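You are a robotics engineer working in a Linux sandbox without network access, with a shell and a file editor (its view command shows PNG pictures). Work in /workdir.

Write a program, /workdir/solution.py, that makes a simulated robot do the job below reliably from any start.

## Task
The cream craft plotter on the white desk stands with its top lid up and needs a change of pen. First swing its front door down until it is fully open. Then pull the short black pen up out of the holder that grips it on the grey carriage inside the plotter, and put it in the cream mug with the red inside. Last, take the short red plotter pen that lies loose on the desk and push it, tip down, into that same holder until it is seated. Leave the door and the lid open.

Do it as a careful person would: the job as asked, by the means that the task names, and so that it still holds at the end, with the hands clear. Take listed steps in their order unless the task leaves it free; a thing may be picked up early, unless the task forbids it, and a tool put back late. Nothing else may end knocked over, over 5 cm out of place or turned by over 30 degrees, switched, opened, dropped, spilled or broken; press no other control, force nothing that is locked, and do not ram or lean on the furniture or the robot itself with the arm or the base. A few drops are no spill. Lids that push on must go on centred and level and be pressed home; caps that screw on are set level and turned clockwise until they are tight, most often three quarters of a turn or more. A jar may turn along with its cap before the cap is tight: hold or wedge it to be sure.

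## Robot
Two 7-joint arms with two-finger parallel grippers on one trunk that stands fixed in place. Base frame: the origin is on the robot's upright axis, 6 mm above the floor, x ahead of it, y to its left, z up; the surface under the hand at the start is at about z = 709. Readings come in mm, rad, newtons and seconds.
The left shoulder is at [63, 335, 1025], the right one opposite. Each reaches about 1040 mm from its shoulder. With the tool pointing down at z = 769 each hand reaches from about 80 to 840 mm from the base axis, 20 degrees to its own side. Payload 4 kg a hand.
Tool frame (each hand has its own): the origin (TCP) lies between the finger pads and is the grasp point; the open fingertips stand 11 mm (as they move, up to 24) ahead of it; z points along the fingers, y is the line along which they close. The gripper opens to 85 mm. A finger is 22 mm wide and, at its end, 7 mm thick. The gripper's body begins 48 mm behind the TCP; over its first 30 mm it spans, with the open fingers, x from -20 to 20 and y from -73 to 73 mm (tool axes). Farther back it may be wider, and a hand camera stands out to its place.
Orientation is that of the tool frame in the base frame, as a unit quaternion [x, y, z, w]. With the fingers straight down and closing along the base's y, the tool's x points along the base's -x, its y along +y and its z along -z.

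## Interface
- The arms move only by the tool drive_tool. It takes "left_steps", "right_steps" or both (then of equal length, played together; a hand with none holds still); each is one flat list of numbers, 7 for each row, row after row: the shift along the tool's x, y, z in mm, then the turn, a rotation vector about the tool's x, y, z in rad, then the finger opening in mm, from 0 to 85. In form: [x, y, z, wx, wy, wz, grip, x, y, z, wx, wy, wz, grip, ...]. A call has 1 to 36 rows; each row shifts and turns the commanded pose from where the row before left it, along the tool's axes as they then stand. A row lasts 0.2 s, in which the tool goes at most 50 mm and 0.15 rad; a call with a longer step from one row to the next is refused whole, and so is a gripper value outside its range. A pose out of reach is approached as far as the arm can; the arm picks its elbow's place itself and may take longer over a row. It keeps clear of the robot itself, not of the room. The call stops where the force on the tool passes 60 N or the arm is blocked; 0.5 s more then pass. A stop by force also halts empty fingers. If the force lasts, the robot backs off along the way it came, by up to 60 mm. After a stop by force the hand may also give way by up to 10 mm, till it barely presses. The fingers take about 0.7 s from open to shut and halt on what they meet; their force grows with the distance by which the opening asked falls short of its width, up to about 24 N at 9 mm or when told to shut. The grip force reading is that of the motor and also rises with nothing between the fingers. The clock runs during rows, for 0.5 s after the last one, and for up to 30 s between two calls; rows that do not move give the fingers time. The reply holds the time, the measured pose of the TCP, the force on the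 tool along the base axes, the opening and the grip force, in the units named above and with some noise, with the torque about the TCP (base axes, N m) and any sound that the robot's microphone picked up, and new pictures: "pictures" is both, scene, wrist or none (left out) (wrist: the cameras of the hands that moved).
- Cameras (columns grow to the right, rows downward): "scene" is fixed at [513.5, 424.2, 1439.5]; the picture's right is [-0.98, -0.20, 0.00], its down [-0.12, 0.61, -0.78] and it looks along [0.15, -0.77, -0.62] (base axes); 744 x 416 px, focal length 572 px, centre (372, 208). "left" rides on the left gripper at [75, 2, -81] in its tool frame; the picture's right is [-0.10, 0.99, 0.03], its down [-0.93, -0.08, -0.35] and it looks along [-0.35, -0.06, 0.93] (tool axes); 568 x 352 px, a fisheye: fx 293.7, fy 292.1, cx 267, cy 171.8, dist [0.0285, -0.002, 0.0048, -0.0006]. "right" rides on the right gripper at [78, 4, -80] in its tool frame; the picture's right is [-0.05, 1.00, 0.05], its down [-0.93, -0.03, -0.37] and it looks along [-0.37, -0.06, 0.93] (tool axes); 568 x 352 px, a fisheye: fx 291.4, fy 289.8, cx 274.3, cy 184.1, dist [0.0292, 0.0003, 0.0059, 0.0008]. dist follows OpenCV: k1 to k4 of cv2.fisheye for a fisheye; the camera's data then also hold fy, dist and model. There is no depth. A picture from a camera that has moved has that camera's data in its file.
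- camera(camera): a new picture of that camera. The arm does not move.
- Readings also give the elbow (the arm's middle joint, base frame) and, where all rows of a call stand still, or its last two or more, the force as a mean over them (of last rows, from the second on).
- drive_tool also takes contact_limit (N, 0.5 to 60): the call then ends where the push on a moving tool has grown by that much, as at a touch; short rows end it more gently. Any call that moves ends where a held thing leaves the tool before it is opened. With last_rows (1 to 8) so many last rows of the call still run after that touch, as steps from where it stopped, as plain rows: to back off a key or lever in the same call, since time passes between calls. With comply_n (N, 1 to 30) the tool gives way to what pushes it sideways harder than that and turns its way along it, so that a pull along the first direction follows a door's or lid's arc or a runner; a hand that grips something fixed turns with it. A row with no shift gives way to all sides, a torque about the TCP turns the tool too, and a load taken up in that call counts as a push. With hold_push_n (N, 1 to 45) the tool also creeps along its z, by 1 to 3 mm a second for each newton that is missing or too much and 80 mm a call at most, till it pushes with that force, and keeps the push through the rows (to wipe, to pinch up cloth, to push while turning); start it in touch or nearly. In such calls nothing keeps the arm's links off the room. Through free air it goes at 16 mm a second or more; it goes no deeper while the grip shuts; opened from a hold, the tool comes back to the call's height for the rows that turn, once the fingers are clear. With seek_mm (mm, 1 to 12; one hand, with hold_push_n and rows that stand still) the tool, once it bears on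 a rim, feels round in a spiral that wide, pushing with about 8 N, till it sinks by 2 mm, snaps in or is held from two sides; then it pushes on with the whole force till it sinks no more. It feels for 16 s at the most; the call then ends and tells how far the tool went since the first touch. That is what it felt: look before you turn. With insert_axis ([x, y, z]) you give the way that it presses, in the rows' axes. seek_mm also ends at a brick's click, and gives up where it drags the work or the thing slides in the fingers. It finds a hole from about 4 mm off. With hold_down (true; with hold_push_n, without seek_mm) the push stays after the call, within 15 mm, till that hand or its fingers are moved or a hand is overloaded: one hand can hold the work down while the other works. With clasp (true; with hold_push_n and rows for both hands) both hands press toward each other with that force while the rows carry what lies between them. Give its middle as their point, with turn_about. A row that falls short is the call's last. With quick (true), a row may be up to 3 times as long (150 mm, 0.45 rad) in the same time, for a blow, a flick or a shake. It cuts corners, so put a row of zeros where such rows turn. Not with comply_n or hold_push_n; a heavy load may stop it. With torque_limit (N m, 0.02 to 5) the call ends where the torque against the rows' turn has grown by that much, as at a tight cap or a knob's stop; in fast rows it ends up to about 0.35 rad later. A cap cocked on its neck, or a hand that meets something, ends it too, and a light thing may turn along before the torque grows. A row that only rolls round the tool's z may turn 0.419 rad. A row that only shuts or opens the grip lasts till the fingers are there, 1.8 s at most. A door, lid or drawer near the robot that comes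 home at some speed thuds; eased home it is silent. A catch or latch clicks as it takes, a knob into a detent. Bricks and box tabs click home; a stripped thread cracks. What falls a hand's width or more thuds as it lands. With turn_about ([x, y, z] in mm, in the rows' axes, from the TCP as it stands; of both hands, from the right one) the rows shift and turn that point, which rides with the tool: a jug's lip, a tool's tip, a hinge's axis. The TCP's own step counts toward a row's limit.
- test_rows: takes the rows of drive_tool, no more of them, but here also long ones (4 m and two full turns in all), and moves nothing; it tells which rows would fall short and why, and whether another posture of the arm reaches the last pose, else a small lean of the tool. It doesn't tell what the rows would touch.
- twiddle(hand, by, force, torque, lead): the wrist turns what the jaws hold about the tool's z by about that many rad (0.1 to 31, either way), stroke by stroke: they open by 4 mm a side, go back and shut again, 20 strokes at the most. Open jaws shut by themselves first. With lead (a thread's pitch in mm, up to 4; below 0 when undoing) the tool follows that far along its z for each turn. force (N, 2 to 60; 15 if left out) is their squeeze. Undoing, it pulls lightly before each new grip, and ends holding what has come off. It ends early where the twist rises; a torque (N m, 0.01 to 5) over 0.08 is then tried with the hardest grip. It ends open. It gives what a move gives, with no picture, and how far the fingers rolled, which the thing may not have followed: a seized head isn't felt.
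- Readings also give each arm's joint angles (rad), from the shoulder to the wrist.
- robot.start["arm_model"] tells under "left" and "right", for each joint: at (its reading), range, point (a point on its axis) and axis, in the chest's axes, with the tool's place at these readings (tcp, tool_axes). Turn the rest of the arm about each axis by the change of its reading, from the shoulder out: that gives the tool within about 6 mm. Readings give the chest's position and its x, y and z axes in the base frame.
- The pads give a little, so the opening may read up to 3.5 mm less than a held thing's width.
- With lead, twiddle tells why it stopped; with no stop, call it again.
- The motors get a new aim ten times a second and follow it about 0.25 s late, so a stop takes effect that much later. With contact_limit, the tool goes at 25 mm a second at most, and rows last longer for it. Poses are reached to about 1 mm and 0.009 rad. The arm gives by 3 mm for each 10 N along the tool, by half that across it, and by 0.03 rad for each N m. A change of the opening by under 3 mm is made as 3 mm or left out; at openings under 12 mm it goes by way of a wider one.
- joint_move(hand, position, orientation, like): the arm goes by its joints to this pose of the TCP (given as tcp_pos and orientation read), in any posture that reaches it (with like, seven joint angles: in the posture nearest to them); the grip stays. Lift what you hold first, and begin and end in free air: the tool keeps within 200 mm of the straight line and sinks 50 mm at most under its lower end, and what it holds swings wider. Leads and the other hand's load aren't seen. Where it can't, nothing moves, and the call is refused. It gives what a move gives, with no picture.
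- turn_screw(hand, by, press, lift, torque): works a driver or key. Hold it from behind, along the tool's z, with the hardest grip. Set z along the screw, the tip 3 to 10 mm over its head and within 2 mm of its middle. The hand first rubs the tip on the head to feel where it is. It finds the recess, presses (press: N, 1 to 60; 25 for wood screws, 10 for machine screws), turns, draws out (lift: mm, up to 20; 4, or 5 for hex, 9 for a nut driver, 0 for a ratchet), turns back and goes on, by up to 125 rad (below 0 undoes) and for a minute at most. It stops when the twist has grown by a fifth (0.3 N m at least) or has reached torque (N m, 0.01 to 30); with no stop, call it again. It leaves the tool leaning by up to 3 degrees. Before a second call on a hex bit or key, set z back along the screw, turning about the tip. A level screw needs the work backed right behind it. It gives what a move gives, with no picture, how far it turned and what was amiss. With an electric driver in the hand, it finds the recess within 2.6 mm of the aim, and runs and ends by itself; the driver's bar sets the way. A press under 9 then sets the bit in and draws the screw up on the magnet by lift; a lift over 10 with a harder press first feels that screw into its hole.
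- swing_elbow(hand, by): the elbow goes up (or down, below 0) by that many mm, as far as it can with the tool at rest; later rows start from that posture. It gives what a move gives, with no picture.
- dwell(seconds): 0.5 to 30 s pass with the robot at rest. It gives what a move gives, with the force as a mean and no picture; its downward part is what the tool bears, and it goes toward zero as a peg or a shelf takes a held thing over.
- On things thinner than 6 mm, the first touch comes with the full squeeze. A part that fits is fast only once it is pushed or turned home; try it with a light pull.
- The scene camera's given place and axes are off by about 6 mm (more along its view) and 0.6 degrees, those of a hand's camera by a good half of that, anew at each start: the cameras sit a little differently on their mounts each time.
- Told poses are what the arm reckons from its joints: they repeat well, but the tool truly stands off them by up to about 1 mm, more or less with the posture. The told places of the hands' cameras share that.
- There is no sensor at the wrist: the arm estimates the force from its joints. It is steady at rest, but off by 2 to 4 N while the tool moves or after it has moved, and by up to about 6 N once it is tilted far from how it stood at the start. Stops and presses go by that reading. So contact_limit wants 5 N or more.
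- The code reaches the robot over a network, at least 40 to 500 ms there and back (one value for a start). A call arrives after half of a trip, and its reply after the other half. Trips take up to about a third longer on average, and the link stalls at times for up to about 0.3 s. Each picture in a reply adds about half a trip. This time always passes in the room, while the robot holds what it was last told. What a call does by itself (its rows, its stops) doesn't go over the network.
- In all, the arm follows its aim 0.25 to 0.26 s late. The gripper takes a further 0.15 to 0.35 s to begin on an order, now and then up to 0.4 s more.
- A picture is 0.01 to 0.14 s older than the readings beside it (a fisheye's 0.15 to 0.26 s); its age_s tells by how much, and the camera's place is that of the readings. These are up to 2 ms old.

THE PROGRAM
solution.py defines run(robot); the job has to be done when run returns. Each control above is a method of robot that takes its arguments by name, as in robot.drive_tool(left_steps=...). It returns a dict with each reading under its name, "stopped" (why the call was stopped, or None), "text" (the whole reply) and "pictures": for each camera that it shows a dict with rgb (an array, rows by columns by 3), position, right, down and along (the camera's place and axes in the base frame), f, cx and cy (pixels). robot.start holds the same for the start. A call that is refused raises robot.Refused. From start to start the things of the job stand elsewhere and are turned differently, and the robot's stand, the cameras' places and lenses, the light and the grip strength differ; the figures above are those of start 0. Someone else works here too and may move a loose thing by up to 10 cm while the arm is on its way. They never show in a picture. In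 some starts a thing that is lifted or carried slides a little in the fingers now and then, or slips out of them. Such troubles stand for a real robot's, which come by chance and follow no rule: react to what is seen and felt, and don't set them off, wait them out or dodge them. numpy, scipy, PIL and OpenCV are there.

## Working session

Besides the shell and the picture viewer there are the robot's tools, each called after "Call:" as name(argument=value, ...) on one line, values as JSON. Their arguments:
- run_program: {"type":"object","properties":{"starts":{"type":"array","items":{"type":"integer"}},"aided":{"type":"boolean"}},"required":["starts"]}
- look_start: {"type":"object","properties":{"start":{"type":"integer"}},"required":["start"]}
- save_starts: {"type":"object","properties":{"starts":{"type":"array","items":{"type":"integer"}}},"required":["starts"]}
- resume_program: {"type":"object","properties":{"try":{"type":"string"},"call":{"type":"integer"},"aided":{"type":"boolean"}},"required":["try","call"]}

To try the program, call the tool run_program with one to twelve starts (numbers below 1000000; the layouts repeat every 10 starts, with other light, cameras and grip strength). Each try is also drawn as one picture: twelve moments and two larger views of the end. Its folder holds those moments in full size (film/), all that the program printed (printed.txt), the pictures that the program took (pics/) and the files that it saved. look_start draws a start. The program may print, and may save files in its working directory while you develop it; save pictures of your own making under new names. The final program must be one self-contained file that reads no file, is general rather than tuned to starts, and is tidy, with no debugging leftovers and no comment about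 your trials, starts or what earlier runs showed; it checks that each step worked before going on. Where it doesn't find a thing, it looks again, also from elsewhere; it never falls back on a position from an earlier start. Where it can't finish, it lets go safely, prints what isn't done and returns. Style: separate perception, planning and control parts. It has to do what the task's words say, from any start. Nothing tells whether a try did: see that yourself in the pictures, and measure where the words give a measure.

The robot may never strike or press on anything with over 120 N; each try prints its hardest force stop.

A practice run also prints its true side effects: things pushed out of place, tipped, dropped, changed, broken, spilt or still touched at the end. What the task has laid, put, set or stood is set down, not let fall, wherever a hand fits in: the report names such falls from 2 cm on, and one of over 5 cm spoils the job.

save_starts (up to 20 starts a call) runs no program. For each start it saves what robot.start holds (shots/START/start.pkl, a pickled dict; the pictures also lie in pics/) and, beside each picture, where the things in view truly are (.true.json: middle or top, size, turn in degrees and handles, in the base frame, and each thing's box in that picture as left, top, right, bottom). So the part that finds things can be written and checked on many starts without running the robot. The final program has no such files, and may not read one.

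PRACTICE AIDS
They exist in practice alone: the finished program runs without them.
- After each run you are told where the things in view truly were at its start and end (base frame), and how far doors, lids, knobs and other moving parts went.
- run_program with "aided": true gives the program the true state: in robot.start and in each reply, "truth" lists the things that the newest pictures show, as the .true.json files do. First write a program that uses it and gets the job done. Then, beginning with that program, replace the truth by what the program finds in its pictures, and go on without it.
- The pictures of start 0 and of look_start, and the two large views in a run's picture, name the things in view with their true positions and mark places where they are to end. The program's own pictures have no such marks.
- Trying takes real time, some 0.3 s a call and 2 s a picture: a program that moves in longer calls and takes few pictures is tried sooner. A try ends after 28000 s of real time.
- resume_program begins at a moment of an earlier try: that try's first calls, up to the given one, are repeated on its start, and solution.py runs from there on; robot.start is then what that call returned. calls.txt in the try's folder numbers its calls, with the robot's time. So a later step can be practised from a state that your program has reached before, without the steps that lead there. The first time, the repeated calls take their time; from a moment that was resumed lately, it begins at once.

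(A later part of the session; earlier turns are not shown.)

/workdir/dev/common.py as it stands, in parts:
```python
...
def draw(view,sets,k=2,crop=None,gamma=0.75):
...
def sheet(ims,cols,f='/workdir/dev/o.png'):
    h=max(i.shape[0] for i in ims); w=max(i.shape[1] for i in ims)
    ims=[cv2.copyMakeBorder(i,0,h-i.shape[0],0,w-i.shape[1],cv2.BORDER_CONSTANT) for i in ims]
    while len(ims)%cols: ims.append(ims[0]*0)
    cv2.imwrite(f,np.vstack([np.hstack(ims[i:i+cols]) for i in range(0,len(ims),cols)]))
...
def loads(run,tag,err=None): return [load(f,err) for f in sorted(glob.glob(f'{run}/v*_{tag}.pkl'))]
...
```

```bash
cd /workdir && cat src/p3_planning.py src/p3b_plans.py
```

```text
# ======================================================================================
# Planning: reach, clearance and routes
# ======================================================================================

TRAVEL_GAP = 20.0
CLUTTER_HEIGHT = 55.0


class Arm:
    """What an arm can reach with its elbow up, and how its camera sits on the tool."""

    def __init__(self, model, chest, mount):
        joints = np.array([*model["point"][1::2], model["tcp"]])
        self.shoulder, self.mount = chest.world(joints[0]), mount
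        limbs = np.diff(joints, axis=0)
        self.upper, self.lower, self.hand = np.linalg.norm(limbs, axis=1)
        self.roll_signs = np.sign(np.sum(limbs[1:] * model["axis"][4::2], axis=1))

    def forearm(self, pose):
        """The forearm's frame at the wrist: z points along it and x to its upper side."""
        wrist = pose.world([0, 0, -self.hand])
        stretch = np.linalg.norm(wrist - self.shoulder)
        cosine = (self.lower**2 + stretch**2 - self.upper**2) / (2 * self.lower * stretch)
        slope = rotation([0, -np.arccos(np.clip(cosine, -1, 1)), 0])
        return Pose(axes(wrist - self.shoulder, UP) @ slope, wrist)

    def posture(self, pose):
        """The wrist's distance from the shoulder, its bend and its twist."""
        forearm = self.forearm(pose)
        bend = swing(forearm.R[:, 2], pose.R[:, 2])
        twist = yaw_of((rotation(bend) @ forearm.R).T @ pose.R[:, 0])
        return np.linalg.norm(forearm.p - self.shoulder), np.linalg.norm(bend), twist

    def strain(self, pose):
        """How near the pose is to the limits of the arm, which lie at 1."""
        stretch, bend, twist = self.posture(pose)
        slack = self.upper + self.lower - stretch
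        twist_limit = np.interp(bend / DEG, (25, 45), (170, 145)) * DEG
        return max(abs(slack - 230) / 218, bend / (108 * DEG), abs(twist) / twist_limit)

    def path(self, poses, step, turn_step):
        """The poses that follow the first, a step apart, rolling the way the wrist allows."""
        steps = []
        for a, b in zip(poses, poses[1:]):
            turn = swing(a.R[:, 2], b.R[:, 2])
            twist = self.posture(b)[2] - self.posture(a)[2]
            roll = twist + wrap(yaw_of((rotation(turn) @ a.R).T @ b.R[:, 0]) - twist)
            count = 1 + int(max(np.linalg.norm(b.p - a.p) / step,
                                np.linalg.norm([*turn, roll]) / turn_step))
            steps += [Pose(rotation(share * turn) @ a.R @ rotation(share * roll * UP),
                           a.p + share * (b.p - a.p)) for share in np.arange(1, count + 1) / count]
        return steps

    def limb_points(self, pose):
        """Points on the wrist and on the forearm, with the elbow either up or half way down."""
        forearm = self.forearm(pose)
        sunk = Pose(axes(forearm.p - self.shoulder, UP), forearm.p)
        limb = np.vstack([ring(52, z, 8) for z in np.arange(45, -self.lower, -35)])
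        return np.vstack([forearm.world(limb), sunk.world(limb)])

    @property
    def rest(self):
        """A pose high up on the arm's own side, out of the way of the other one."""
        return Pose(aim(0.0, 90 * DEG), self.shoulder * [1, 1.3, 1] + [270, 0, 105])


@functools.lru_cache(maxsize=None)
def hand_points(opening):
    """Points on the edges of the fingers, the gripper and the camera, in the tool frame."""
    solids = finger_solids(opening) + [
        box((-20, 20), (-64, 64), (-78, -52)), box((-60, 0), (-30, 30), (-120, -80)),
        box((0, 100), (-28, 28), (-112, -68))]
    points = [ring(45, z, 16) for z in range(-80, -310, -15)]
    for solid in solids:
        for a, b, _ in solid[ConvexHull(solid).simplices]:
            points += [solid, np.linspace(a, b, 2 + int(np.linalg.norm(b - a) / 5))]
    return np.unique(np.round(np.vstack(points), 1), axis=0)


def block(frame, xs, ys, zs, margin):
    """An obstacle, as a function that tells how far some points keep from it."""
    low, high = np.array([xs, ys, zs], float).T

    def gap(points):
        local = frame.local(points)
        return np.maximum(low - local, local - high).max(1).min() - margin
    return gap


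def tube(top, inner, outer, margin):
    def gap(points):
        radius = np.linalg.norm((points - top)[:, :2], axis=1)
        return np.max([inner - radius, radius - outer, points[:, 2] - top[2]], 0).min() - margin
    return gap


def obstacles(scene):
    """All that the arms keep clear of, by name. The desk's ends count as full of tall things."""
    plotter, far, end = scene.plotter, 2000, Plotter.BAY_END

    def part(xs, ys, zs, margin, frame=plotter.frame):
        return block(frame, *np.array([xs, ys, zs]) * plotter.scale[:, None], margin)

    hinge = Pose(plotter.frame.R @ rotation([0, -plotter.door_angle, 0]),
                 plotter.at(Plotter.HINGE * UP))
    holder = Pose(plotter.frame.R, scene.likely_holder)
    found = {
        "desk": part((-far, far), (-far, far), (-far, 0), 0),
        "bed": part((0, 150), (-end, end), (0, Plotter.BED), 0),
        "door": part((-3, 3), (-end, end), (0, Plotter.DOOR_TOP - Plotter.HINGE), 0, hinge),
        "lid": part((120, far), (-end, end), (0, 260), 4),
        "right housing": part((-4, far), (-265, -end), (0, Plotter.TOP), 5),
        "keys": part((2, 50), (-255, -end - 4), (0, Plotter.TOP + 5), 8),
        "left housing": part((-4, far), (end, 250), (0, Plotter.TOP), 5),
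        "tools": part((45, far), (end, 240), (0, 185), 5),
        "slider": part((-10.7, 10.7), (-35.4, -10.7), (-40, 15.8), 1.5, holder),
        "bar": part((-50, 60), (-33, -16), (-40, 9), 1.5, holder),
        "wall": part((170, far), (-far, far), (0, far), 0),
        "lamp": part((-30, far), (-far, 0), (420, far), 0),
        "left end": part((-21, far), (234, far), (0, 310), 0),
        "right end": part((0, far), (-far, -320), (0, far), 0),
        "right corner": part((-130, far), (-far, -440), (0, 200), 0),
        "side desk's end": part((-far, far), (-far, -560), (0, 90), 0),
        "trunk": tube(far * UP, -far, 190, 0)}
    if scene.mug is None:
        found["mug"] = part((-far, far), (-far, far), (0, 110), 0)
    else:
        mouth, radius = scene.mug.mouth, scene.mug.radius
        found["mug"] = tube(mouth, radius, radius + 5, 3)
        found["mug's handle"] = tube(mouth - 8 * UP, radius, radius + 48, 0)
    return found


@dataclass(frozen=True)
class Plan:
    cost: float
    arm: Arm
    poses: list


def cheapest(plans):
    return min(filter(None, plans), key=lambda plan: plan.cost, default=None)


class Planner:
    """Chooses poses and routes for an arm, with its jaws so far open and a pen in them or not."""

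    def __init__(self, arm, scene, opening, held=None):
        self.arm, self.scene, self.obstacles = arm, scene, obstacles(scene)
        self.points = np.vstack([hand_points(round(opening)), *(held.solids() if held else [])])

    def gaps(self, pose, ignored=()):
        points = np.vstack([pose.world(self.points), self.arm.limb_points(pose)])
        return np.array([gap(points) for name, gap in self.obstacles.items()
                         if name not in ignored])

    def is_clear(self, poses, gaps, ignored=()):
        return all(np.all(self.gaps(pose, ignored) >= gaps) for pose in poses)

    def best(self, options, ignored=(), gap=0.0):
        """The plan of the cheapest option that is in reach and clear, or None."""
        def extra_cost(poses):
            failures = sum(poses[-1].is_near(pose, 20, 8 * DEG) for pose in self.scene.failed_poses)
            return 2 * max(map(self.arm.strain, poses)) ** 8 + 2 * failures

        rated = [(cost + extra_cost(poses), poses) for cost, poses in options]
        for cost, poses in sorted(rated, key=lambda one: one[0]):
            if (max(map(self.arm.strain, poses)) < 1 and self.is_clear(poses, gap, ignored)
                    and self.is_clear(self.arm.path(poses, 15, 0.2), gap, ignored)):
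                return Plan(cost, self.arm, poses)
        return None

    def routes(self, start, goal):
        """The clear ways to a goal as lists of poses, shortest first."""
        def raised(pose, height):
            return pose.shifted(UP * max(0, self.scene.mat.frame.p[2] + height - pose.p[2]))

        direct = self.arm.path([start, goal], 20, 0.1)
        half = direct[len(direct) // 2]
        inward = half.shifted(110 * unit((self.arm.shoulder - half.p) * [1, 1, 0]))
        over_mat = Pose(half.R, np.append(self.scene.mat.frame.p[:2], half.p[2]))
        ways = [[start, goal]]
        for height, via in itertools.product((0, 90, 140, 190, 260, 340), (half, inward, over_mat)):
            up, via, over = (raised(pose, height) for pose in (start, via, goal))
            ways += [[start, *between, goal]
                     for between in ([via], [up, via], [via, over], [up, via, over])]
        ways.sort(key=lambda way: len(way) + sum(np.linalg.norm(b.p - a.p)
                                                 for a, b in zip(way, way[1:])))
        wanted = [CLUTTER_HEIGHT if name == "desk" else TRAVEL_GAP for name in self.obstacles]
        gaps = np.min([wanted, self.gaps(start), self.gaps(goal)], axis=0) - 1
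        strain = max(1.0, self.arm.strain(start), self.arm.strain(goal)) + 0.02
        for least, way in itertools.product((gaps, np.minimum(gaps, gaps / 2)), ways):
            path = self.arm.path(way, 20, 0.12)
            if all(self.arm.strain(pose) < strain for pose in path) and self.is_clear(path, least):
                yield way[1:]


# ======================================================================================
# Planning: the steps of the job
# ======================================================================================

WIDE_OPEN = 85.0
AROUND_PEN = 22.0
OFF_PEN = 17.0
ON_PEN = 2 * Pen.RADIUS
AROUND_DOOR = 60.0
ON_DOOR = 40.0
SURFACES = ("desk", "bed", "door")
RELAY_COST = 4.0


def plan_look(planner, target, yaw, dip, distance, freedom):
    """A pose from which the camera faces a target, turned by up to freedom from the yaw."""
    options = []
    for turn, tilt, back in itertools.product(np.linspace(-1, 1, 9), (0, -8, 8, -16, 16, -28),
                                              (0, -30, 40, 90)):
        R = aim(yaw + turn * freedom, dip + tilt * DEG)
        pose = placing(R, planner.arm.mount.world([0, 0, distance + back]), target)
        options.append((abs(turn) + abs(tilt) / 12 + abs(back) / 50, [pose]))
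    return planner.best(options, gap=12.0)


def plan_overlook(arm, scene, spot):
    """A pose from which to look down on a spot of the desk."""
    if np.linalg.norm((spot - arm.shoulder)[:2]) > 900:
        return None
    return plan_look(Planner(arm, scene, WIDE_OPEN), spot, yaw_of(spot - arm.shoulder),
                     55 * DEG, 290, 30 * DEG)


def plan_peek(arm, scene):
    """A pose from which to look straight down into the mug."""
    mouth = scene.mug.mouth
    return plan_look(Planner(arm, scene, WIDE_OPEN), mouth, yaw_of(mouth - arm.shoulder),
                     68 * DEG, 190, 20 * DEG)


def plan_pry(arm, scene):
    """Lever the door off its catch, so that the plotter isn't dragged along with it.

    One finger goes behind the door's left end and the other before the housing beside it,
    and the hand turns about that one. The poses: above, set, turned, pulled back and lifted.
    """
    plotter = scene.plotter
    R = aim(plotter.yaw + 10 * DEG, 50 * DEG, 130 * DEG)
    pivot = [-11, ON_DOOR / 2, fingertip(ON_DOOR)]
    place = plotter.at([0, Plotter.BAY_END, Plotter.DOOR_TOP]) + plotter.frame.R @ [-1, 15, -26]
    begun, turned = (placing(rotation(-angle * DEG * UP) @ R, pivot, place) for angle in (0, 25))
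    pulled = turned.shifted(plotter.frame.R @ [-50, 0, -16])
    poses = [begun.shifted(70 * UP), begun, turned, pulled, pulled.shifted(80 * UP)]
    options = [(flip, [pose @ level_pose(0, 0, 0, flip * np.pi) for pose in poses])
               for flip in (0, 1)]
    return Planner(arm, scene, AROUND_DOOR).best(options, ("door", "left housing"))


def plan_sweep(arm, scene):
    """Bring the free door down with the shut fingertips on its inner face, coming from above."""
    plotter, options = scene.plotter, []
    angles = np.linspace(plotter.door_angle - 20 * DEG, Plotter.FULLY_OPEN + 3 * DEG, 9)
    for turn, y in itertools.product((0, -20, 20), (0, 70)):
        R = aim(plotter.yaw + turn * DEG, 50 * DEG)
        poses = [placing(R, [-11, 0, fingertip(0)], plotter.on_door(np.array([3, y, 96]), angle))
                 for angle in angles]
        options.append((abs(turn) / 20 + y / 100, [poses[0].shifted(70 * UP), *poses]))
    return Planner(arm, scene, 0).best(options, ("door",))


def gripped(slant, inset, depth, scale):
    """A pen in the tool frame, across the pads with its tip away from the camera.

    The slant turns the tip to the front. The pads' middle is inset from the pen's rear end,
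    and there the fingertips reach past its axis by the depth.
    """
    direction = np.array([-np.cos(slant), 0.0, np.sin(slant)])
    held = Pen((fingertip(ON_PEN) - depth) * UP, direction, scale)
    return replace(held, middle=held.middle + (held.half_length - inset) * direction)


def upright(held, yaw):
    """Tool axes that point toward a yaw and let the held pen hang tip down."""
    return aim(yaw, np.arctan2(held.direction[2], -held.direction[0]))


def ways_into_bay(scene):
    """The costs and the yaws of reaching for the holder, which is close to the right housing."""
    return [(abs(turn + 25) / 25, scene.plotter.yaw + turn * DEG) for turn in range(-50, 21, 5)]


def plan_pull(arm, scene, pen, slant):
    """Take the pen out of the holder. The poses: drawn back, lifted, before it and on it."""
    held, options = gripped(slant, 8.0, 8.0, pen.scale), []
    for cost, yaw in ways_into_bay(scene):
        on = placing(upright(held, yaw), held.middle, pen.middle)
        lifted = on.shifted((scene.holder[2] + 16 - pen.tip[2]) * UP)
        options.append((cost, [lifted.shifted(-90 * heading(yaw)), lifted,
                               on.shifted(-60 * on.R[:, 2] + 10 * UP), on]))
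    return Planner(arm, scene, AROUND_PEN).best(options)


def desk_grasp(pen, slant=0.0, lean=0.0):
    """The pose that has a lying pen between fingertips that touch the desk.

    They take its rear part, or the front part, which lies higher, if the hand leans aside.
    """
    held = gripped(slant, 57.0 if lean else 14.0, 4.5, pen.scale)
    leaning = pen.lying_frame.R @ rotation(lean * UP)
    on = placing(leaning @ axes(held.direction, -UP).T, held.middle, pen.middle)
    lowest = on.world(finger_solids(AROUND_PEN)[:2])[..., 2].min()
    desk = pen.middle[2] - Pen.COLLAR * pen.scale
    return on.shifted(leaning[:, 0] * (desk - lowest) / leaning[2, 0])


def plan_pickup(arm, scene, pen, slant, lean):
    """Take a lying pen. The poses: well above it, just above it and on it."""
    on, planner = desk_grasp(pen, slant, lean), Planner(arm, scene, AROUND_PEN)
    cost = 6 * abs(np.sin(slant)) + 10 * abs(lean)
    homeward = unit((arm.shoulder - on.p) * [1, 1, 0])
    options = [(cost + back / 60, [on.shifted(115 * UP + back * homeward), on.shifted(35 * UP), on])
               for back in (0, 30)]
    return (planner.best(options, SURFACES) or planner.best(
        [(cost + 10, poses) for cost, poses in options], (*SURFACES, "mug's handle")))


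def plan_laying(arm, scene, held, receiver):
    """Lay the held pen on the mat, handy for the receiver. The poses: above it and down."""
    options = []
    for x, y, turn in itertools.product((-45, -20), (-40, 20, -100, 80), range(-120, 121, 30)):
        spot = scene.mat.frame.world([x, y, MAT_THICKNESS + Pen.COLLAR * held.scale])
        yaw = yaw_of(receiver.shoulder - spot) + turn * DEG
        pen = lying_pen([*spot, yaw, Pen.LYING_DIP, held.scale])
        down = placing(pen.lying_frame.R @ axes(held.direction, -UP).T, held.middle, spot)
        lowest = scene.mat.frame.local(down.world(finger_solids(ON_PEN)[0]))[:, 2].min()
        down = down.shifted(max(0, MAT_THICKNESS - lowest) * UP)
        strain = receiver.strain(desk_grasp(pen))
        if strain < 0.95:
            cost = RELAY_COST + np.hypot(x + 45, y + 40) / 100 + 2 * strain**4
            options.append((cost, [down.shifted(60 * UP), down]))
    return Planner(arm, scene, AROUND_PEN).best(options, ("desk",))


def plan_lowering(arm, scene, held):
    """Lean the held pen in the mug, as low as the rim lets.

    The poses: with the mug in sight over the fingertips, above it and inside it.
    """
    mug, planner, options = scene.mug, Planner(arm, scene, OFF_PEN, held), []
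    floor = np.append(mug.mouth[:2], scene.mat.frame.p[2] + Mug.FLOOR)
    for turn, lean, inward in itertools.product((0, -30, 30), range(5, 46, 10), (8, 16, 24, 40)):
        yaw = yaw_of(mug.mouth - arm.shoulder) + turn * DEG
        R = upright(held, yaw) @ rotation([0, -lean * DEG, 0])
        standing = placing(R, held.tip, floor - (mug.radius - inward) * heading(yaw))
        points = standing.world(planner.points) - mug.mouth
        on_rim = abs(np.linalg.norm(points[:, :2], axis=1) - mug.radius - 2.5) < 6
        drop = 3.5 - points[on_rim, 2].min(initial=3.5)
        if drop < 35:
            above = standing.shifted((mug.mouth[2] - floor[2] + 25) * UP)
            eye, ahead = above.world([arm.mount.p, [25, 0, fingertip(ON_PEN)]])
            sighted = eye + (ahead - eye) * (mug.mouth - eye)[2] / (ahead - eye)[2]
            cost = abs(turn) / 90 + drop / 4 + (45 - lean) / 30
            options.append((cost, [above.shifted(mug.mouth - sighted), above,
                                   standing.shifted(drop * UP)]))
    return planner.best(options)


def plan_insertion(arm, scene, held):
    """Put the held pen into the holder. The poses: before it, over it and as deep as can be."""
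    if held.direction[0] > 0 or held.middle[0] > -15:
        return None
    options = []
    for (cost, yaw), short in itertools.product(ways_into_bay(scene), (4, 7, 10, 14, 18)):
        R = upright(held, yaw)
        over = placing(R, held.tip, scene.holder + 10 * UP)
        options.append((cost + short / 10, [over.shifted(15 * UP - 70 * heading(yaw)), over,
                                            placing(R, held.middle, scene.holder + short * UP)]))
    return Planner(arm, scene, AROUND_PEN).best(options)


def plan_push(arm, scene, pen):
    """Push the standing pen by its very top. The poses: before it, on it and right down."""
    options = []
    for (cost, yaw), slant in itertools.product(ways_into_bay(scene), (35, 25, 10)):
        held = gripped(slant * DEG, 3.0, 8.0, pen.scale)
        on = placing(upright(held, yaw), held.middle, pen.middle)
        lowest = on.shifted((scene.likely_holder[2] - 6 - pen.middle[2]) * UP)
        before = on.shifted(-50 * on.R[:, 2] + 15 * UP)
        options.append((cost + (35 - slant) / 25, [before, on, lowest]))
    return Planner(arm, scene, AROUND_PEN).best(options)


def plan_pinch(arm, scene, pen):
    """Get one finger under the holder and the other over the pen. The poses: before and on."""
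    scale, dip, options = scene.plotter.scale[1], 25 * DEG, []
    for (cost, yaw), side in itertools.product(ways_into_bay(scene), (-1, 1)):
        R, ahead = aim(yaw, dip, side * 90 * DEG), heading(yaw)
        corner = Plotter.HOLDER_SIDE / 2 * scale * abs(ahead @ scene.plotter.frame.R).sum()
        under = (scene.holder - Plotter.HOLDER_HEIGHT * scale * UP - corner * ahead
                 + (corner - 6) / np.cos(dip) * R[:, 2])
        width = abs((pen.middle + pen.half_length * UP + Pen.RADIUS * ahead - under) @ R[:, 1])
        on = placing(R, [0, side * width / 2, fingertip(width)], under)
        if width < WIDE_OPEN - 4:
            options.append((cost + (13 - corner) / 2, [on.shifted(-60 * R[:, 2]), on]))
    return Planner(arm, scene, WIDE_OPEN).best(options)


def plan_relay(arm, arms, scene, held, delivery):
    """Lay the held pen down for whichever arm can make the delivery with a new grip."""
    fresh = gripped(15 * DEG, 14.0, 4.5, held.scale)
    receiving = cheapest(delivery(other, scene, fresh) for other in arms)
    return receiving and plan_laying(arm, scene, held, receiving.arm)


def plan_taking(arms, scene, pen, delivery):
    """The arm and the grip that suit the pen and its delivery; the first arm is preferred."""
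    if pen.direction[2] < -0.9:
        takings = [plan_pull(arm, scene, pen, slant * DEG)
                   for arm, slant in itertools.product(arms, (45, 35, 25, 10))]
    else:
        takings = [plan_pickup(arm, scene, pen, (end + slant) * DEG, lean * DEG)
                   for arm, end, slant, lean in itertools.product(
                       arms, (0, 180), range(-40, 41, 10), range(-22, 23, 11))]
    plans = []
    for taking in sorted(filter(None, takings), key=lambda plan: plan.cost)[:12]:
        if plans and taking.cost > cheapest(plans).cost:
            break
        held = pen.carried(taking.poses[-1].inverse())
        then = (delivery(taking.arm, scene, held)
                or plan_relay(taking.arm, arms, scene, held, delivery))
        if then:
            plans.append(replace(taking, cost=taking.cost + then.cost + arms.index(taking.arm)))
    return cheapest(plans)
```

```bash
cd /workdir && cat src/p4_control.py dev/hooks.py dev/common.py dev/x.py dev/lg.sh dev/ed.py dev/build.sh dev/sm.py
```

```text
# ======================================================================================
# Control
# ======================================================================================

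ROW_TIME = 0.2
MAX_ROWS = 36
MAX_TURN = 0.13
EASY_POSTURE = [0.0, 0.5, 0.0, 1.6, 0.0, 1.0, 0.0]


class Slip(Failure):
    """A pen has left the fingers unbidden, at a place."""

    def __init__(self, place):
        super().__init__("the pen slipped out of the fingers")
        self.place = place


class Rig:
    """The robot, with its newest readings and its two hands."""

    def __init__(self, robot):
        self.robot = robot
        self.readings = dict(robot.start)
        self.hands = [Hand(self, "left"), Hand(self, "right")]

    def call(self, control, **arguments):
        try:
            reply = getattr(self.robot, control)(**arguments)
        except self.robot.Refused as refusal:
            raise Failure(f"the robot refused a move: {refusal}") from refusal
        self.readings.update(reply)
        return reply

    def look_round(self):
        """A view from each camera."""
        scene = View(self.call("camera", camera="scene")["pictures"]["scene"])
        return [scene, *(hand.look() for hand in self.hands)]


class Hand:
    """The moves, the readings and the camera of one hand; held is its pen in the tool frame."""

    def __init__(self, rig, name):
        self.rig, self.name = rig, name
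        self.grip, self.held, self.mount_error = WIDE_OPEN, None, None
        start = rig.readings
        chest = Pose(np.array(start["chest axes"]).T, np.array(start["chest position"]))
        mount = self.pose.inverse() @ View(start["pictures"][name]).pose
        self.arm = Arm(start["arm_model"][name], chest, mount)

    def reading(self, what):
        return np.array(self.rig.readings[f"{self.name}_{what}"], float)

    @property
    def pose(self):
        return Pose(Rotation.from_quat(self.reading("orientation")).as_matrix(),
                    self.reading("tcp_pos"))

    @property
    def opening(self):
        return float(self.reading("opening"))

    @property
    def pen(self):
        return self.held.carried(self.pose)

    def look(self):
        picture = self.rig.call("camera", camera=self.name)["pictures"][self.name]
        view = View(picture, self.pose, self.opening)
        return view if self.mount_error is None else view.correct(self.mount_error)

    def rows(self, targets, step, turn_step=MAX_TURN):
        poses = [self.pose, *self.arm.path([self.pose, *targets], step, turn_step)]
        return [[*a.local(b.p), *rotation_vector(a.R.T @ b.R)] for a, b in zip(poses, poses[1:])]

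    def steps(self, rows):
        return {f"{self.name}_steps": [float(v) for row in rows for v in (*row, self.grip)]}

    def drive(self, rows, still=0, **options):
        """Play the rows and then some that stand still; tell why they were stopped, if so."""
        rows, stopped = rows + [[0] * 6] * still, None
        while rows and not stopped:
            reply = self.rig.call("drive_tool", **self.steps(rows[:MAX_ROWS]), **options)
            rows, stopped = rows[MAX_ROWS:], reply["stopped"]
            if self.held and stopped:
                self.rig.call("dwell", seconds=0.5)
            if self.held and self.opening < ON_PEN - 4:
                self.held = None
                raise Slip(self.pose.p)
        return stopped

    def can_follow(self, targets):
        rows = self.rows(targets, 80, 0.3)
        return "fall short" not in self.rig.call("test_rows", **self.steps(rows))["text"]

    def move(self, *targets, speed=180.0):
        """Go through the target poses in free air, at so many mm a second."""
        stopped = self.drive(self.rows(targets, speed * ROW_TIME), still=1)
        if not stopped and not self.pose.is_near(targets[-1], 1.0, 0.7 * DEG):
            stopped = self.drive(self.rows(targets[-1:], speed * ROW_TIME), still=1)
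        if stopped or not self.pose.is_near(targets[-1], 3.0, 2 * DEG):
            raise Failure(f"the {self.name} hand didn't arrive: {stopped or 'out of reach'}")

    def feel(self, *targets, force, speed=20.0):
        """Go slowly through the target poses; tell whether something held the hand back.

        An outstretched arm gives way before it feels much force, so lagging counts as well.
        """
        if self.drive(self.rows(targets, speed * ROW_TIME), contact_limit=force):
            return True
        lag = targets[-1].local(self.pose.p)
        if np.linalg.norm(lag) < 2.5:
            return False
        self.drive([[*lag, 0, 0, 0]], still=1)
        return True

    def press(self, height, force):
        """Push straight down to a height with at most this force, making up for the arm's give."""
        asked, unloaded = self.pose.p[2], self.reading("contact_force")[2]
        up = self.pose.R.T @ UP
        for _ in range(20):
            left = self.pose.p[2] - height
            if left < 1.5 or self.reading("contact_force")[2] - unloaded > force:
                break
            step = np.clip(left, 3, 8)
            stopped = self.drive([[*(-step / 2 * up), 0, 0, 0]] * 2)
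            asked = self.pose.p[2] if stopped else asked - step
        self.drive([[*((self.pose.p[2] - asked) / 4 * up), 0, 0, 0]] * 4)

    def set_jaws(self, opening):
        if opening != self.grip:
            self.grip = opening
            self.drive([], still=3)

    def grasp(self, pen):
        self.set_jaws(0.0)
        if abs(self.opening - ON_PEN * pen.scale) > 2.5:
            self.set_jaws(AROUND_PEN)
            raise Failure("the fingers missed the pen")
        self.held = pen.carried(self.pose.inverse())

    def release(self):
        self.held = None
        self.set_jaws(OFF_PEN)

    def raise_elbow(self):
        """Bring the elbow up to where the plans take it to be."""
        highest = self.arm.forearm(self.pose).world([0, 0, -self.arm.lower])
        sag = highest[2] - self.reading("elbow")[2]
        if sag > 40:
            self.rig.call("swing_elbow", hand=self.name, by=float(sag - 10))

    def settle(self, pose):
        """Go to a pose by the joints, ending with the elbow up and the wrist untwisted."""
        self.rig.call("joint_move", hand=self.name, position=pose.p.tolist(), like=EASY_POSTURE,
                      orientation=Rotation.from_matrix(pose.R).as_quat().tolist())

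    def unwind(self):
        """Roll the wrist back to the middle of its range, which turns the camera to the front."""
        twist = self.arm.roll_signs @ self.reading("joint angles")[4::2]
        count = 1 + int(abs(twist) / 0.3)
        self.drive([[0, 0, 0, 0, 0, -twist / count]] * count, still=1)



# ---- dev hooks ----
import pickle as _pk, sys as _sys, time as _time
np.set_printoptions(precision=1, suppress=True, linewidth=170)
TRUTH = {}; PENS = []; TAG = ['x']; _N = [0]; _LOG = []
def _log(*a):
    if not _LOG: _LOG.append(open('log.txt', 'w'))
    print(*a, file=_LOG[0], flush=True)
def _note(r):
    for t in r.get('truth') or []:
        o = TRUTH.get(t['name'])
        if o and 'centre' in t and np.linalg.norm(np.subtract(t['centre'], o['centre'])) > 4: _log('   MOVED', t['name'], o['centre'], t['centre'])
    PENS[:] = [t for t in r.get('truth') or [] if t['name'] == 'plotter pen'] or PENS
    for t in r.get('truth') or []:
        TRUTH[t['name'] + (('_up' if t['tilt'] < 30 else '_flat') if t['name'] == 'plotter pen' else '')] = t
_KNOWN = ('time_s','tcp_pos','orientation','contact_force','ft_torque','opening','grip_force','joint angles','elbow','chest position','chest axes','mean force')
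_call = Rig.call
def _logged(self, control, **kw):
    if not _N[0]:
        _N[0] = 1; _note(self.robot.start); _pk.dump(dict(self.robot.start), open('start.pkl', 'wb'))
    r = _call(self, control, **kw); _note(r); s = self.readings
    f = _sys._getframe(1); names = []; job = None
    while f is not None and f.f_code.co_name != 'run':
        if f.f_code.co_name not in ('drive', 'look', '<listcomp>', '<genexpr>', 'views_of', 'first_find', 'overviews', 'leaving_by', '__exit__', 'attempt', '<lambda>'): names.append(f.f_code.co_name)
        if isinstance(f.f_locals.get('self'), Worker): job = f.f_locals['self']
        f = f.f_back
    sc = job and job.scene
    if control == 'camera':
        c = kw['camera']; h = [h for h in self.hands if h.name == c]
        tag = TAG[0] if TAG[0] != 'x' else (names + ['run'])[0].replace('_', '')
        held = h and h[0].held and (h[0].held.middle, h[0].held.direction, h[0].held.scale)
        _pk.dump({'pic': r['pictures'][c], 'cam': c, 'state': {k: v for k, v in s.items() if k not in ('pictures', 'arm_model', 'truth')}, 'T': dict(TRUTH), 'pens': list(PENS), 'err': h[0].mount_error if h else None, 'held': held,
                  'scene': sc and (sc.mat.params, sc.plotter.params, sc.holder, sc.mug and (sc.mug.mouth, sc.mug.radius))}, open(f'v{_N[0]:03d}_{tag}.pkl', 'wb'))
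        _log(f'#{_N[0]} pic {c} {tag}')
    elif control != 'test_rows':
        h = kw.get('hand') or ('left' if 'left_steps' in kw else 'right')
        extra = [l for l in r['text'].split('\n') if 'joints allow' not in l and l.split(':')[0].replace('left_', '').replace('right_', '') not in _KNOWN]
        p = np.array(s[h+'_tcp_pos']); p = sc.plotter.frame.local(p) if sc else p
        hd = [x for x in self.hands if x.name == h][0]; tp = [t for t in r.get('truth') or [] if t['name'] == 'plotter pen']
        if hd.held and tp:
            t = min(tp, key=lambda t: np.linalg.norm(t['centre'] - hd.pen.middle))
            extra.append(f"held off {hd.pose.local(t['centre']) - hd.held.middle} tilt {t['tilt']} vs {np.arccos(-0.99999*hd.pen.direction[2]) / DEG:.0f}")
        _log(f"#{_N[0]} t={s['time_s']:.0f} {h[0]} {'<'.join(names[:3])} p={p} F={np.round(s[h+'_contact_force']).astype(int)} o={s[h+'_opening']} ez={s[h+'_elbow'][2]:.0f} q={' '.join('%.1f' % q for q in s[h+'_joint angles'])}", *['!! ' + e for e in extra])
    elif 'every row' not in r['text']:
        _log(f'#{_N[0]} test', r['text'][:300])
    _N[0] += 1
    return r
Rig.call = _logged
_fit0 = fit; _Q = []
def fit(*a, **k):
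    r = _fit0(*a, **k); _Q.append(round(r[1], 2)); return r
def _spy(name):
    g = globals(); f = g[name]
    def w(*a, **k):
        n = len(_Q); t = _time.process_time(); r = f(*a, **k)
        d = r.params if hasattr(r, 'params') else r
        if isinstance(r, Plotter): d = f'{r.frame.p} yaw {r.yaw/DEG:.1f} scale {100*r.scale} door {r.door_angle/DEG:.1f}'
        if isinstance(r, Pen): d = f'{r.middle} dir {100*r.direction} s {r.scale:.3f}'
        if isinstance(r, Plan): d = f'cost {r.cost:.1f} arm y {r.arm.shoulder[1]:.0f}'
        _log('   ', name, d, _Q[n:], '%.1fs' % (_time.process_time() - t)); return r
    g[name] = w
for _n in [n for n in list(globals()) if n.startswith('find_')] + ['refine_mat', 'mount_error', 'plan_taking', 'mug_stands', 'pen_shade', 'red_extent', 'collar_gap', 'plan_pinch', 'plan_lowering']: _spy(_n)
import sys,pickle,json,glob,time,os
for _f in sorted(glob.glob('/workdir/src/p*.py')): exec(compile(open(_f).read(),_f,'exec'))
np.set_printoptions(precision=2, suppress=True, linewidth=170)
def name(t):
    n=t['name']
    return n+('_up' if t['tilt']<30 else '_flat') if n=='plotter pen' else n
def shot(s):
    st=pickle.load(open(f'/workdir/shots/{s}/start.pkl','rb')); T={}
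    for f in glob.glob(f'/workdir/shots/{s}/pics/*.true.json'):
        for t in json.load(open(f))['things']: T[name(t)]=t
    V={c:View(p,*(() if c=='scene' else (Pose(Rotation.from_quat(st[c+'_orientation']).as_matrix(),np.array(st[c+'_tcp_pos'])),st[c+'_opening']))) for c,p in st['pictures'].items()}
    return st,V,T
SHOTS=sorted(int(os.path.basename(d)) for d in glob.glob('/workdir/shots/*'))
def draw(view,sets,k=2,crop=None,gamma=0.75):
    im=cv2.resize((255*(np.clip(view.rgb[:,:,::-1],0,255)/255.)**gamma).astype(np.uint8),None,fx=k,fy=k,interpolation=cv2.INTER_CUBIC)
    for pts,col in zip(sets,[(0,255,255),(255,0,255),(255,255,0),(0,255,0)]*5):
        for u in view.project(pts): cv2.circle(im,(int(((u[0]+.5)*k-.5)*16),int(((u[1]+.5)*k-.5)*16)),12,col,-1,cv2.LINE_AA,4)
    if crop is not None:
        if len(crop)==3:
            c=view.project(crop[0]); w,h=crop[1:]; x=int(np.clip(c[0]-w/2,0,view.rgb.shape[1]-w)); y=int(np.clip(c[1]-h/2,0,view.rgb.shape[0]-h)); crop=(x,y,x+w,y+h)
        im=im[int(crop[1]*k):int(crop[1]*k)+int((crop[3]-crop[1])*k),int(crop[0]*k):int(crop[0]*k)+int((crop[2]-crop[0])*k)]
    return im
def sheet(ims,cols,f='/workdir/dev/o.png'):
    h=max(i.shape[0] for i in ims); w=max(i.shape[1] for i in ims)
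    ims=[cv2.copyMakeBorder(i,0,h-i.shape[0],0,w-i.shape[1],cv2.BORDER_CONSTANT) for i in ims]
    while len(ims)%cols: ims.append(ims[0]*0)
    cv2.imwrite(f,np.vstack([np.hstack(ims[i:i+cols]) for i in range(0,len(ims),cols)]))
def load(f,err=None):
    d=pickle.load(open(f,'rb')); c=d['cam']; s=d['state']
    v=View(d['pic']) if c=='scene' else View(d['pic'],Pose(Rotation.from_quat(s[c+'_orientation']).as_matrix(),np.array(s[c+'_tcp_pos'])),s[c+'_opening'])
    if err is None: err=d.get('err')
    if err is not None and c!='scene': v.correct(err)
    v.T=d['T']; v.d=d; v.cam=c; v.file=f; return v
def loads(run,tag,err=None): return [load(f,err) for f in sorted(glob.glob(f'{run}/v*_{tag}.pkl'))]
def start_views(run):
    st=pickle.load(open(run+'/start.pkl','rb'))
    return [View(p,*(() if c=='scene' else (Pose(Rotation.from_quat(st[c+'_orientation']).as_matrix(),np.array(st[c+'_tcp_pos'])),st[c+'_opening']))) for c,p in st['pictures'].items()]
def runs(pat): return sorted(glob.glob('/workdir/runs/'+pat),key=lambda r:(r.split('_start')[0],int(r.split('start')[-1].split('_')[0])))
CAL=pickle.load(open('/workdir/dev/cal.pkl','rb'))
def cal_of(run):
    for k,v in CAL.items():
        if os.path.basename(k)==os.path.basename(run): return v
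def plane(v,o,ex,ey,xr,yr,k=6,grid=10,gamma=0.7):
    x,y=np.meshgrid(np.arange(xr[0],xr[1],1/k),np.arange(yr[1],yr[0],-1/k))
    uv=v.project(o+x[...,None]*ex+y[...,None]*ey).astype(np.float32)
    im=cv2.remap(v.d['pic']['rgb'],uv,None,cv2.INTER_CUBIC)[:,:,::-1]
    im=np.ascontiguousarray((255*(im/255.)**gamma).astype(np.uint8))
    for gx in range(int(np.ceil(xr[0]/grid))*grid,xr[1],grid):
        cv2.putText(im,str(gx),(int((gx-xr[0])*k)-6,12),0,0.4,(255,0,0))
        for gy in range(int(np.ceil(yr[0]/grid))*grid,yr[1],grid):
            cv2.circle(im,(int((gx-xr[0])*k),int((yr[1]-gy)*k)),1,(255,0,0),-1)
            cv2.putText(im,str(gy),(0,int((yr[1]-gy)*k)+4),0,0.4,(255,0,0))
    return im
def true_frame(run):
    T=loads(run,'plotter')[0].T; D=T['plotter front door']; C=T['craft plotter']
    return level_pose(*D['centre'][:2],C['foot_top_z'][0],yaw_of(np.cross(-unit(D['axis']),UP))), C['size'][0]/510
def selfcal(run):
    V=loads(run,'*')
    for c in ('left','right'):
        W=[v for v in V if v.cam==c]
        if W:
            e=mount_error([v for v in W if v.opening>84][(2 if c=='left' and '007' in run else 0):][:4])
            for v in W: v.correct(e)
    return lambda tag:[v for v in V if v.file.endswith('_'+tag+'.pkl')]
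_fit=fit; FITS=[]
def fit(*a,**k):
    r=_fit(*a,**k); FITS.append(r); return r
def state(run,n):
    """arms, scene, view of the newest picture up to call n"""
    run='/workdir/runs/'+run; st=pickle.load(open(run+'/start.pkl','rb'))
    class F: start=st
    rig=Rig(F); f=[f for f in sorted(glob.glob(run+'/v*.pkl')) if int(f.split('/')[-1][1:4])<=n][-1]
    v=load(f); m,p,H,mug=v.d['scene']
    return [h.arm for h in rig.hands],Scene(Mat(level_pose(*m[:4]),*m[4:]),Plotter.of(p),H,mug and Mug(*mug)),v
def why(arm,S,opening,pose,held=None,below=3):
    p=Planner(arm,S,opening,held); a=arm.posture(pose)
    return 'strain %.2f (%d,%d,%d)'%(arm.strain(pose),a[0],a[1]/DEG,a[2]/DEG),{k:round(float(g),1) for k,g in zip(p.obstacles,p.gaps(pose)) if g<below}
_sv = Job.survey
def _sv2(self):
    _sv(self); self.mug_shows_pen()
Job.survey = _sv2
#!/bin/bash
# lg.sh run from to : compact log
awk -v a=$2 -v b=$3 '/^#/{n=substr($1,2)+0} n>=a && n<=b' /workdir/runs/$1/log.txt | sed -e 's/ q=[-0-9. ]*/ /' -e 's/  */ /g' -e 's/\[ /[/g' -e 's/ \]/]/g' | cut -c1-${4:-220}
import os; os.chdir('/workdir')
def sub(f,a,b):
    if not f.startswith(('src','dev')):
        import glob; f=glob.glob('src/'+f+'_*.py')[0]
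    s=open(f).read(); assert s.count(a)==1,(f,a,s.count(a)); open(f,'w').write(s.replace(a,b))
#!/bin/bash
cd /workdir; cat src/p*.py "$@" > solution.py; python3 -m py_compile solution.py; wc -l solution.py
import sys,re,glob,pickle,numpy as np
for r in sorted(glob.glob('/workdir/runs/'+sys.argv[1]+'*'),key=lambda r:int(r.split('start')[-1])):
    L=open(r+'/log.txt').read()
    off=[np.abs(np.array(m.split(),float)).max() for m in re.findall(r'held off \[([^\]]*)\]',L)]
    sc=float(re.findall(r'scale \[ *[\d.]+ +([\d.]+)',L)[-1])/100
    pin=[round(float(o)-68.2*sc,1) for o in re.findall(r'set_jaws<pinch\S* .*? o=([\d.]+)',L) if float(o)<80]
    H=re.findall(r'find_holder \[(.*?)\]',L); P=re.findall(r'find_holder_pen \[(.*?)\]',L)
    rise=round(float(P[-1].split()[2])-float(H[-1].split()[2]),1) if P else None
    q=lambda n:min([float(x) for x in re.findall(n+r' [^N].*\[([\d.]+)\] [\d.]+s',L)] or [9])
    print(r.split('/')[-1],'off',max(off or [0]),'pinch',pin,'rise',rise,'gap',re.findall(r'collar_gap ([\d.]+)',L),'shade',[round(float(x),3) for x in re.findall(r'pen_shade (\S+)',L)],
      'door',re.findall(r'door ([-\d.]+) \[',L),'q',q('find_plotter'),q('find_holder'),q('find_holder_pen'),'regr',L.count('settle<'),[m for m in re.findall(r'MOVED (.*)',L) if not re.match('plotter front|plotter pen holder|pen holder',m)][:3])
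```

```bash
cd /workdir && cat runs/022_start32/printed.txt | head -30; grep -n "find_holder\|red_extent\|find_plotter\|mount_error" runs/022_start32/log.txt | cut -c1-170 | head -80
```

```text
Trouble: the pen holder wasn't found.
Trouble: the red pen didn't go into the holder.
Trouble: the red pen didn't go into the holder.
Trouble: the red pen didn't go into the holder.
Trouble: the red pen didn't go into the holder.
Trouble: the pen holder wasn't found.
Trouble: the pen holder wasn't found.
Not done: putting the red pen in the holder, seating the red pen.
16:    mount_error [-2.9 -2.7  9.1  0.  -0.  -0. ] [0.96] 0.5s
21:    find_plotter [820.4 278.8 728.3] yaw 40.5 scale [102.  102.  102.8] door 0.1 [0.96] 2.6s
60:    find_plotter [821.4 279.  728.2] yaw 40.7 scale [102.1 102.  102.8] door 91.1 [0.93] 1.9s
70:    find_holder None [0.45] 0.4s
74:    find_holder None [0.48] 0.3s
77:    find_holder None [0.47] 0.3s
87:    find_plotter [821.7 278.7 728.1] yaw 40.7 scale [102.1 102.1 102.9] door 91.3 [0.92] 1.9s
96:    find_holder [954.1 220.  799.9] [0.66] 0.4s
97:    find_holder_pen [954.3 219.5 799.1] dir [  -0.   -0. -100.] s 1.021 [0.67] 0.1s
134:    find_holder [953.6 219.2 799.4] [0.5] 0.4s
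135:    find_holder_pen None [0.0] 0.1s
147:    mount_error [ 0.3  0.9  5.5 -0.   0.   0. ] [0.95] 0.5s
165:    red_extent [-43.2  40. ] [] 0.0s
194:    red_extent [-44.5  59.8] [] 0.0s
200:    red_extent [-45.5  59.8] [] 0.0s
212:    red_extent [-46.   59.8] [] 0.0s
233:    find_plotter [821.7 278.8 728. ] yaw 40.6 scale [102.2 102.1 102.9] door 91.2 [0.94] 1.9s
241:    find_holder [951.4 217.6 799.8] [0.71] 0.4s
242:    find_holder_pen None [0.0] 0.1s
262:    red_extent [-44.5  59.8] [] 0.0s
267:    red_extent [-45.2  59.8] [] 0.0s
278:    red_extent [-45.   59.8] [] 0.0s
299:    find_plotter [821.4 278.5 727.9] yaw 40.7 scale [102.2 102.1 102.9] door 90.1 [0.93] 2.0s
309:    find_holder [947.8 217.8 800.5] [0.51] 0.4s
310:    find_holder_pen None [0.0] 0.1s
329:    red_extent [-44.5  59.8] [] 0.0s
335:    red_extent [-45.   59.8] [] 0.0s
347:    red_extent [-45.5  59.8] [] 0.0s
369:    find_plotter [821.6 278.8 727.7] yaw 40.6 scale [102.2 102.1 102.9] door 89.9 [0.94] 1.9s
378:    find_holder [945.2 216.5 799.1] [0.51] 0.4s
379:    find_holder_pen None [0.0] 0.1s
406:    red_extent [-44.2  59.8] [] 0.0s
411:    red_extent [-45.   59.8] [] 0.0s
422:    red_extent [-45.   59.8] [] 0.0s
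442:    find_plotter [821.  279.  727.7] yaw 40.6 scale [102.3 102.2 103. ] door 88.8 [0.95] 1.9s
452:    find_holder None [0.43] 0.4s
455:    find_holder None [0.32] 0.4s
458:    find_holder None [0.4] 0.4s
468:    find_plotter [821.7 278.7 727.6] yaw 40.7 scale [102.3 102.2 103. ] door 90.2 [0.91] 2.0s
476:    find_holder None [0.47] 0.4s
479:    find_holder None [0.34] 0.4s
483:    find_holder None [0.5] 0.4s
```

```bash
cd /workdir && ls runs/022_start32/*.pkl | sed 's/.*\///' | tr '\n' ' ' | cut -c1-1500; cat > /tmp/a.py <<'E'
exec(open('/workdir/dev/common.py').read())
r='/workdir/runs/022_start32'
V=loads(r,'insertredpen')[:3]+loads(r,'inspectholder')[:3]
sheet([draw(v,[],k=1,gamma=1) for v in V],3)
E
python3 /tmp/a.py
```

```text
start.pkl v001_lookround.pkl v002_lookround.pkl v003_lookround.pkl v012_calibrate.pkl v015_calibrate.pkl v018_calibrate.pkl v022_locateplotter.pkl v026_locatemug.pkl v029_locatemug.pkl v033_mugshowspen.pkl v058_locateplotter.pkl v062_locateplotter.pkl v066_inspectholder.pkl v069_inspectholder.pkl v074_inspectholder.pkl v078_inspectholder.pkl v081_inspectholder.pkl v088_locateplotter.pkl v092_locateplotter.pkl v096_inspectholder.pkl v100_inspectholder.pkl v103_inspectholder.pkl v114_stowblackpen.pkl v117_setinmug.pkl v124_mugshowspen.pkl v128_inspectholder.pkl v131_inspectholder.pkl v136_inspectholder.pkl v144_calibrate.pkl v148_calibrate.pkl v151_calibrate.pkl v155_locatepen.pkl v158_pickup.pkl v162_pickup.pkl v166_pickup.pkl v181_locatepen.pkl v187_pickup.pkl v190_pickup.pkl v194_pickup.pkl v200_insertredpen.pkl v209_insertredpen.pkl v227_locateplotter.pkl v231_locateplotter.pkl v235_inspectholder.pkl v238_inspectholder.pkl v241_inspectholder.pkl v245_locatepen.pkl v249_pickup.pkl v252_pickup.pkl v258_pickup.pkl v263_insertredpen.pkl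 v272_insertredpen.pkl v290_locateplotter.pkl v294_locateplotter.pkl v298_inspectholder.pkl v301_inspectholder.pkl v306_inspectholder.pkl v310_locatepen.pkl v314_pickup.pkl v318_pickup.pkl v322_pickup.pkl v328_insertredpen.pkl v337_insertredpen.pkl v355_locateplotter.pkl v360_locateplotter.pkl v363_inspectholder.pkl v366_inspectholder.pkl v371_inspectholder.pkl v375_locatepen.pkl v388_pickup.pkl v391_pickup.pkl v395_pickup.pkl v400_insertredpen.p
```

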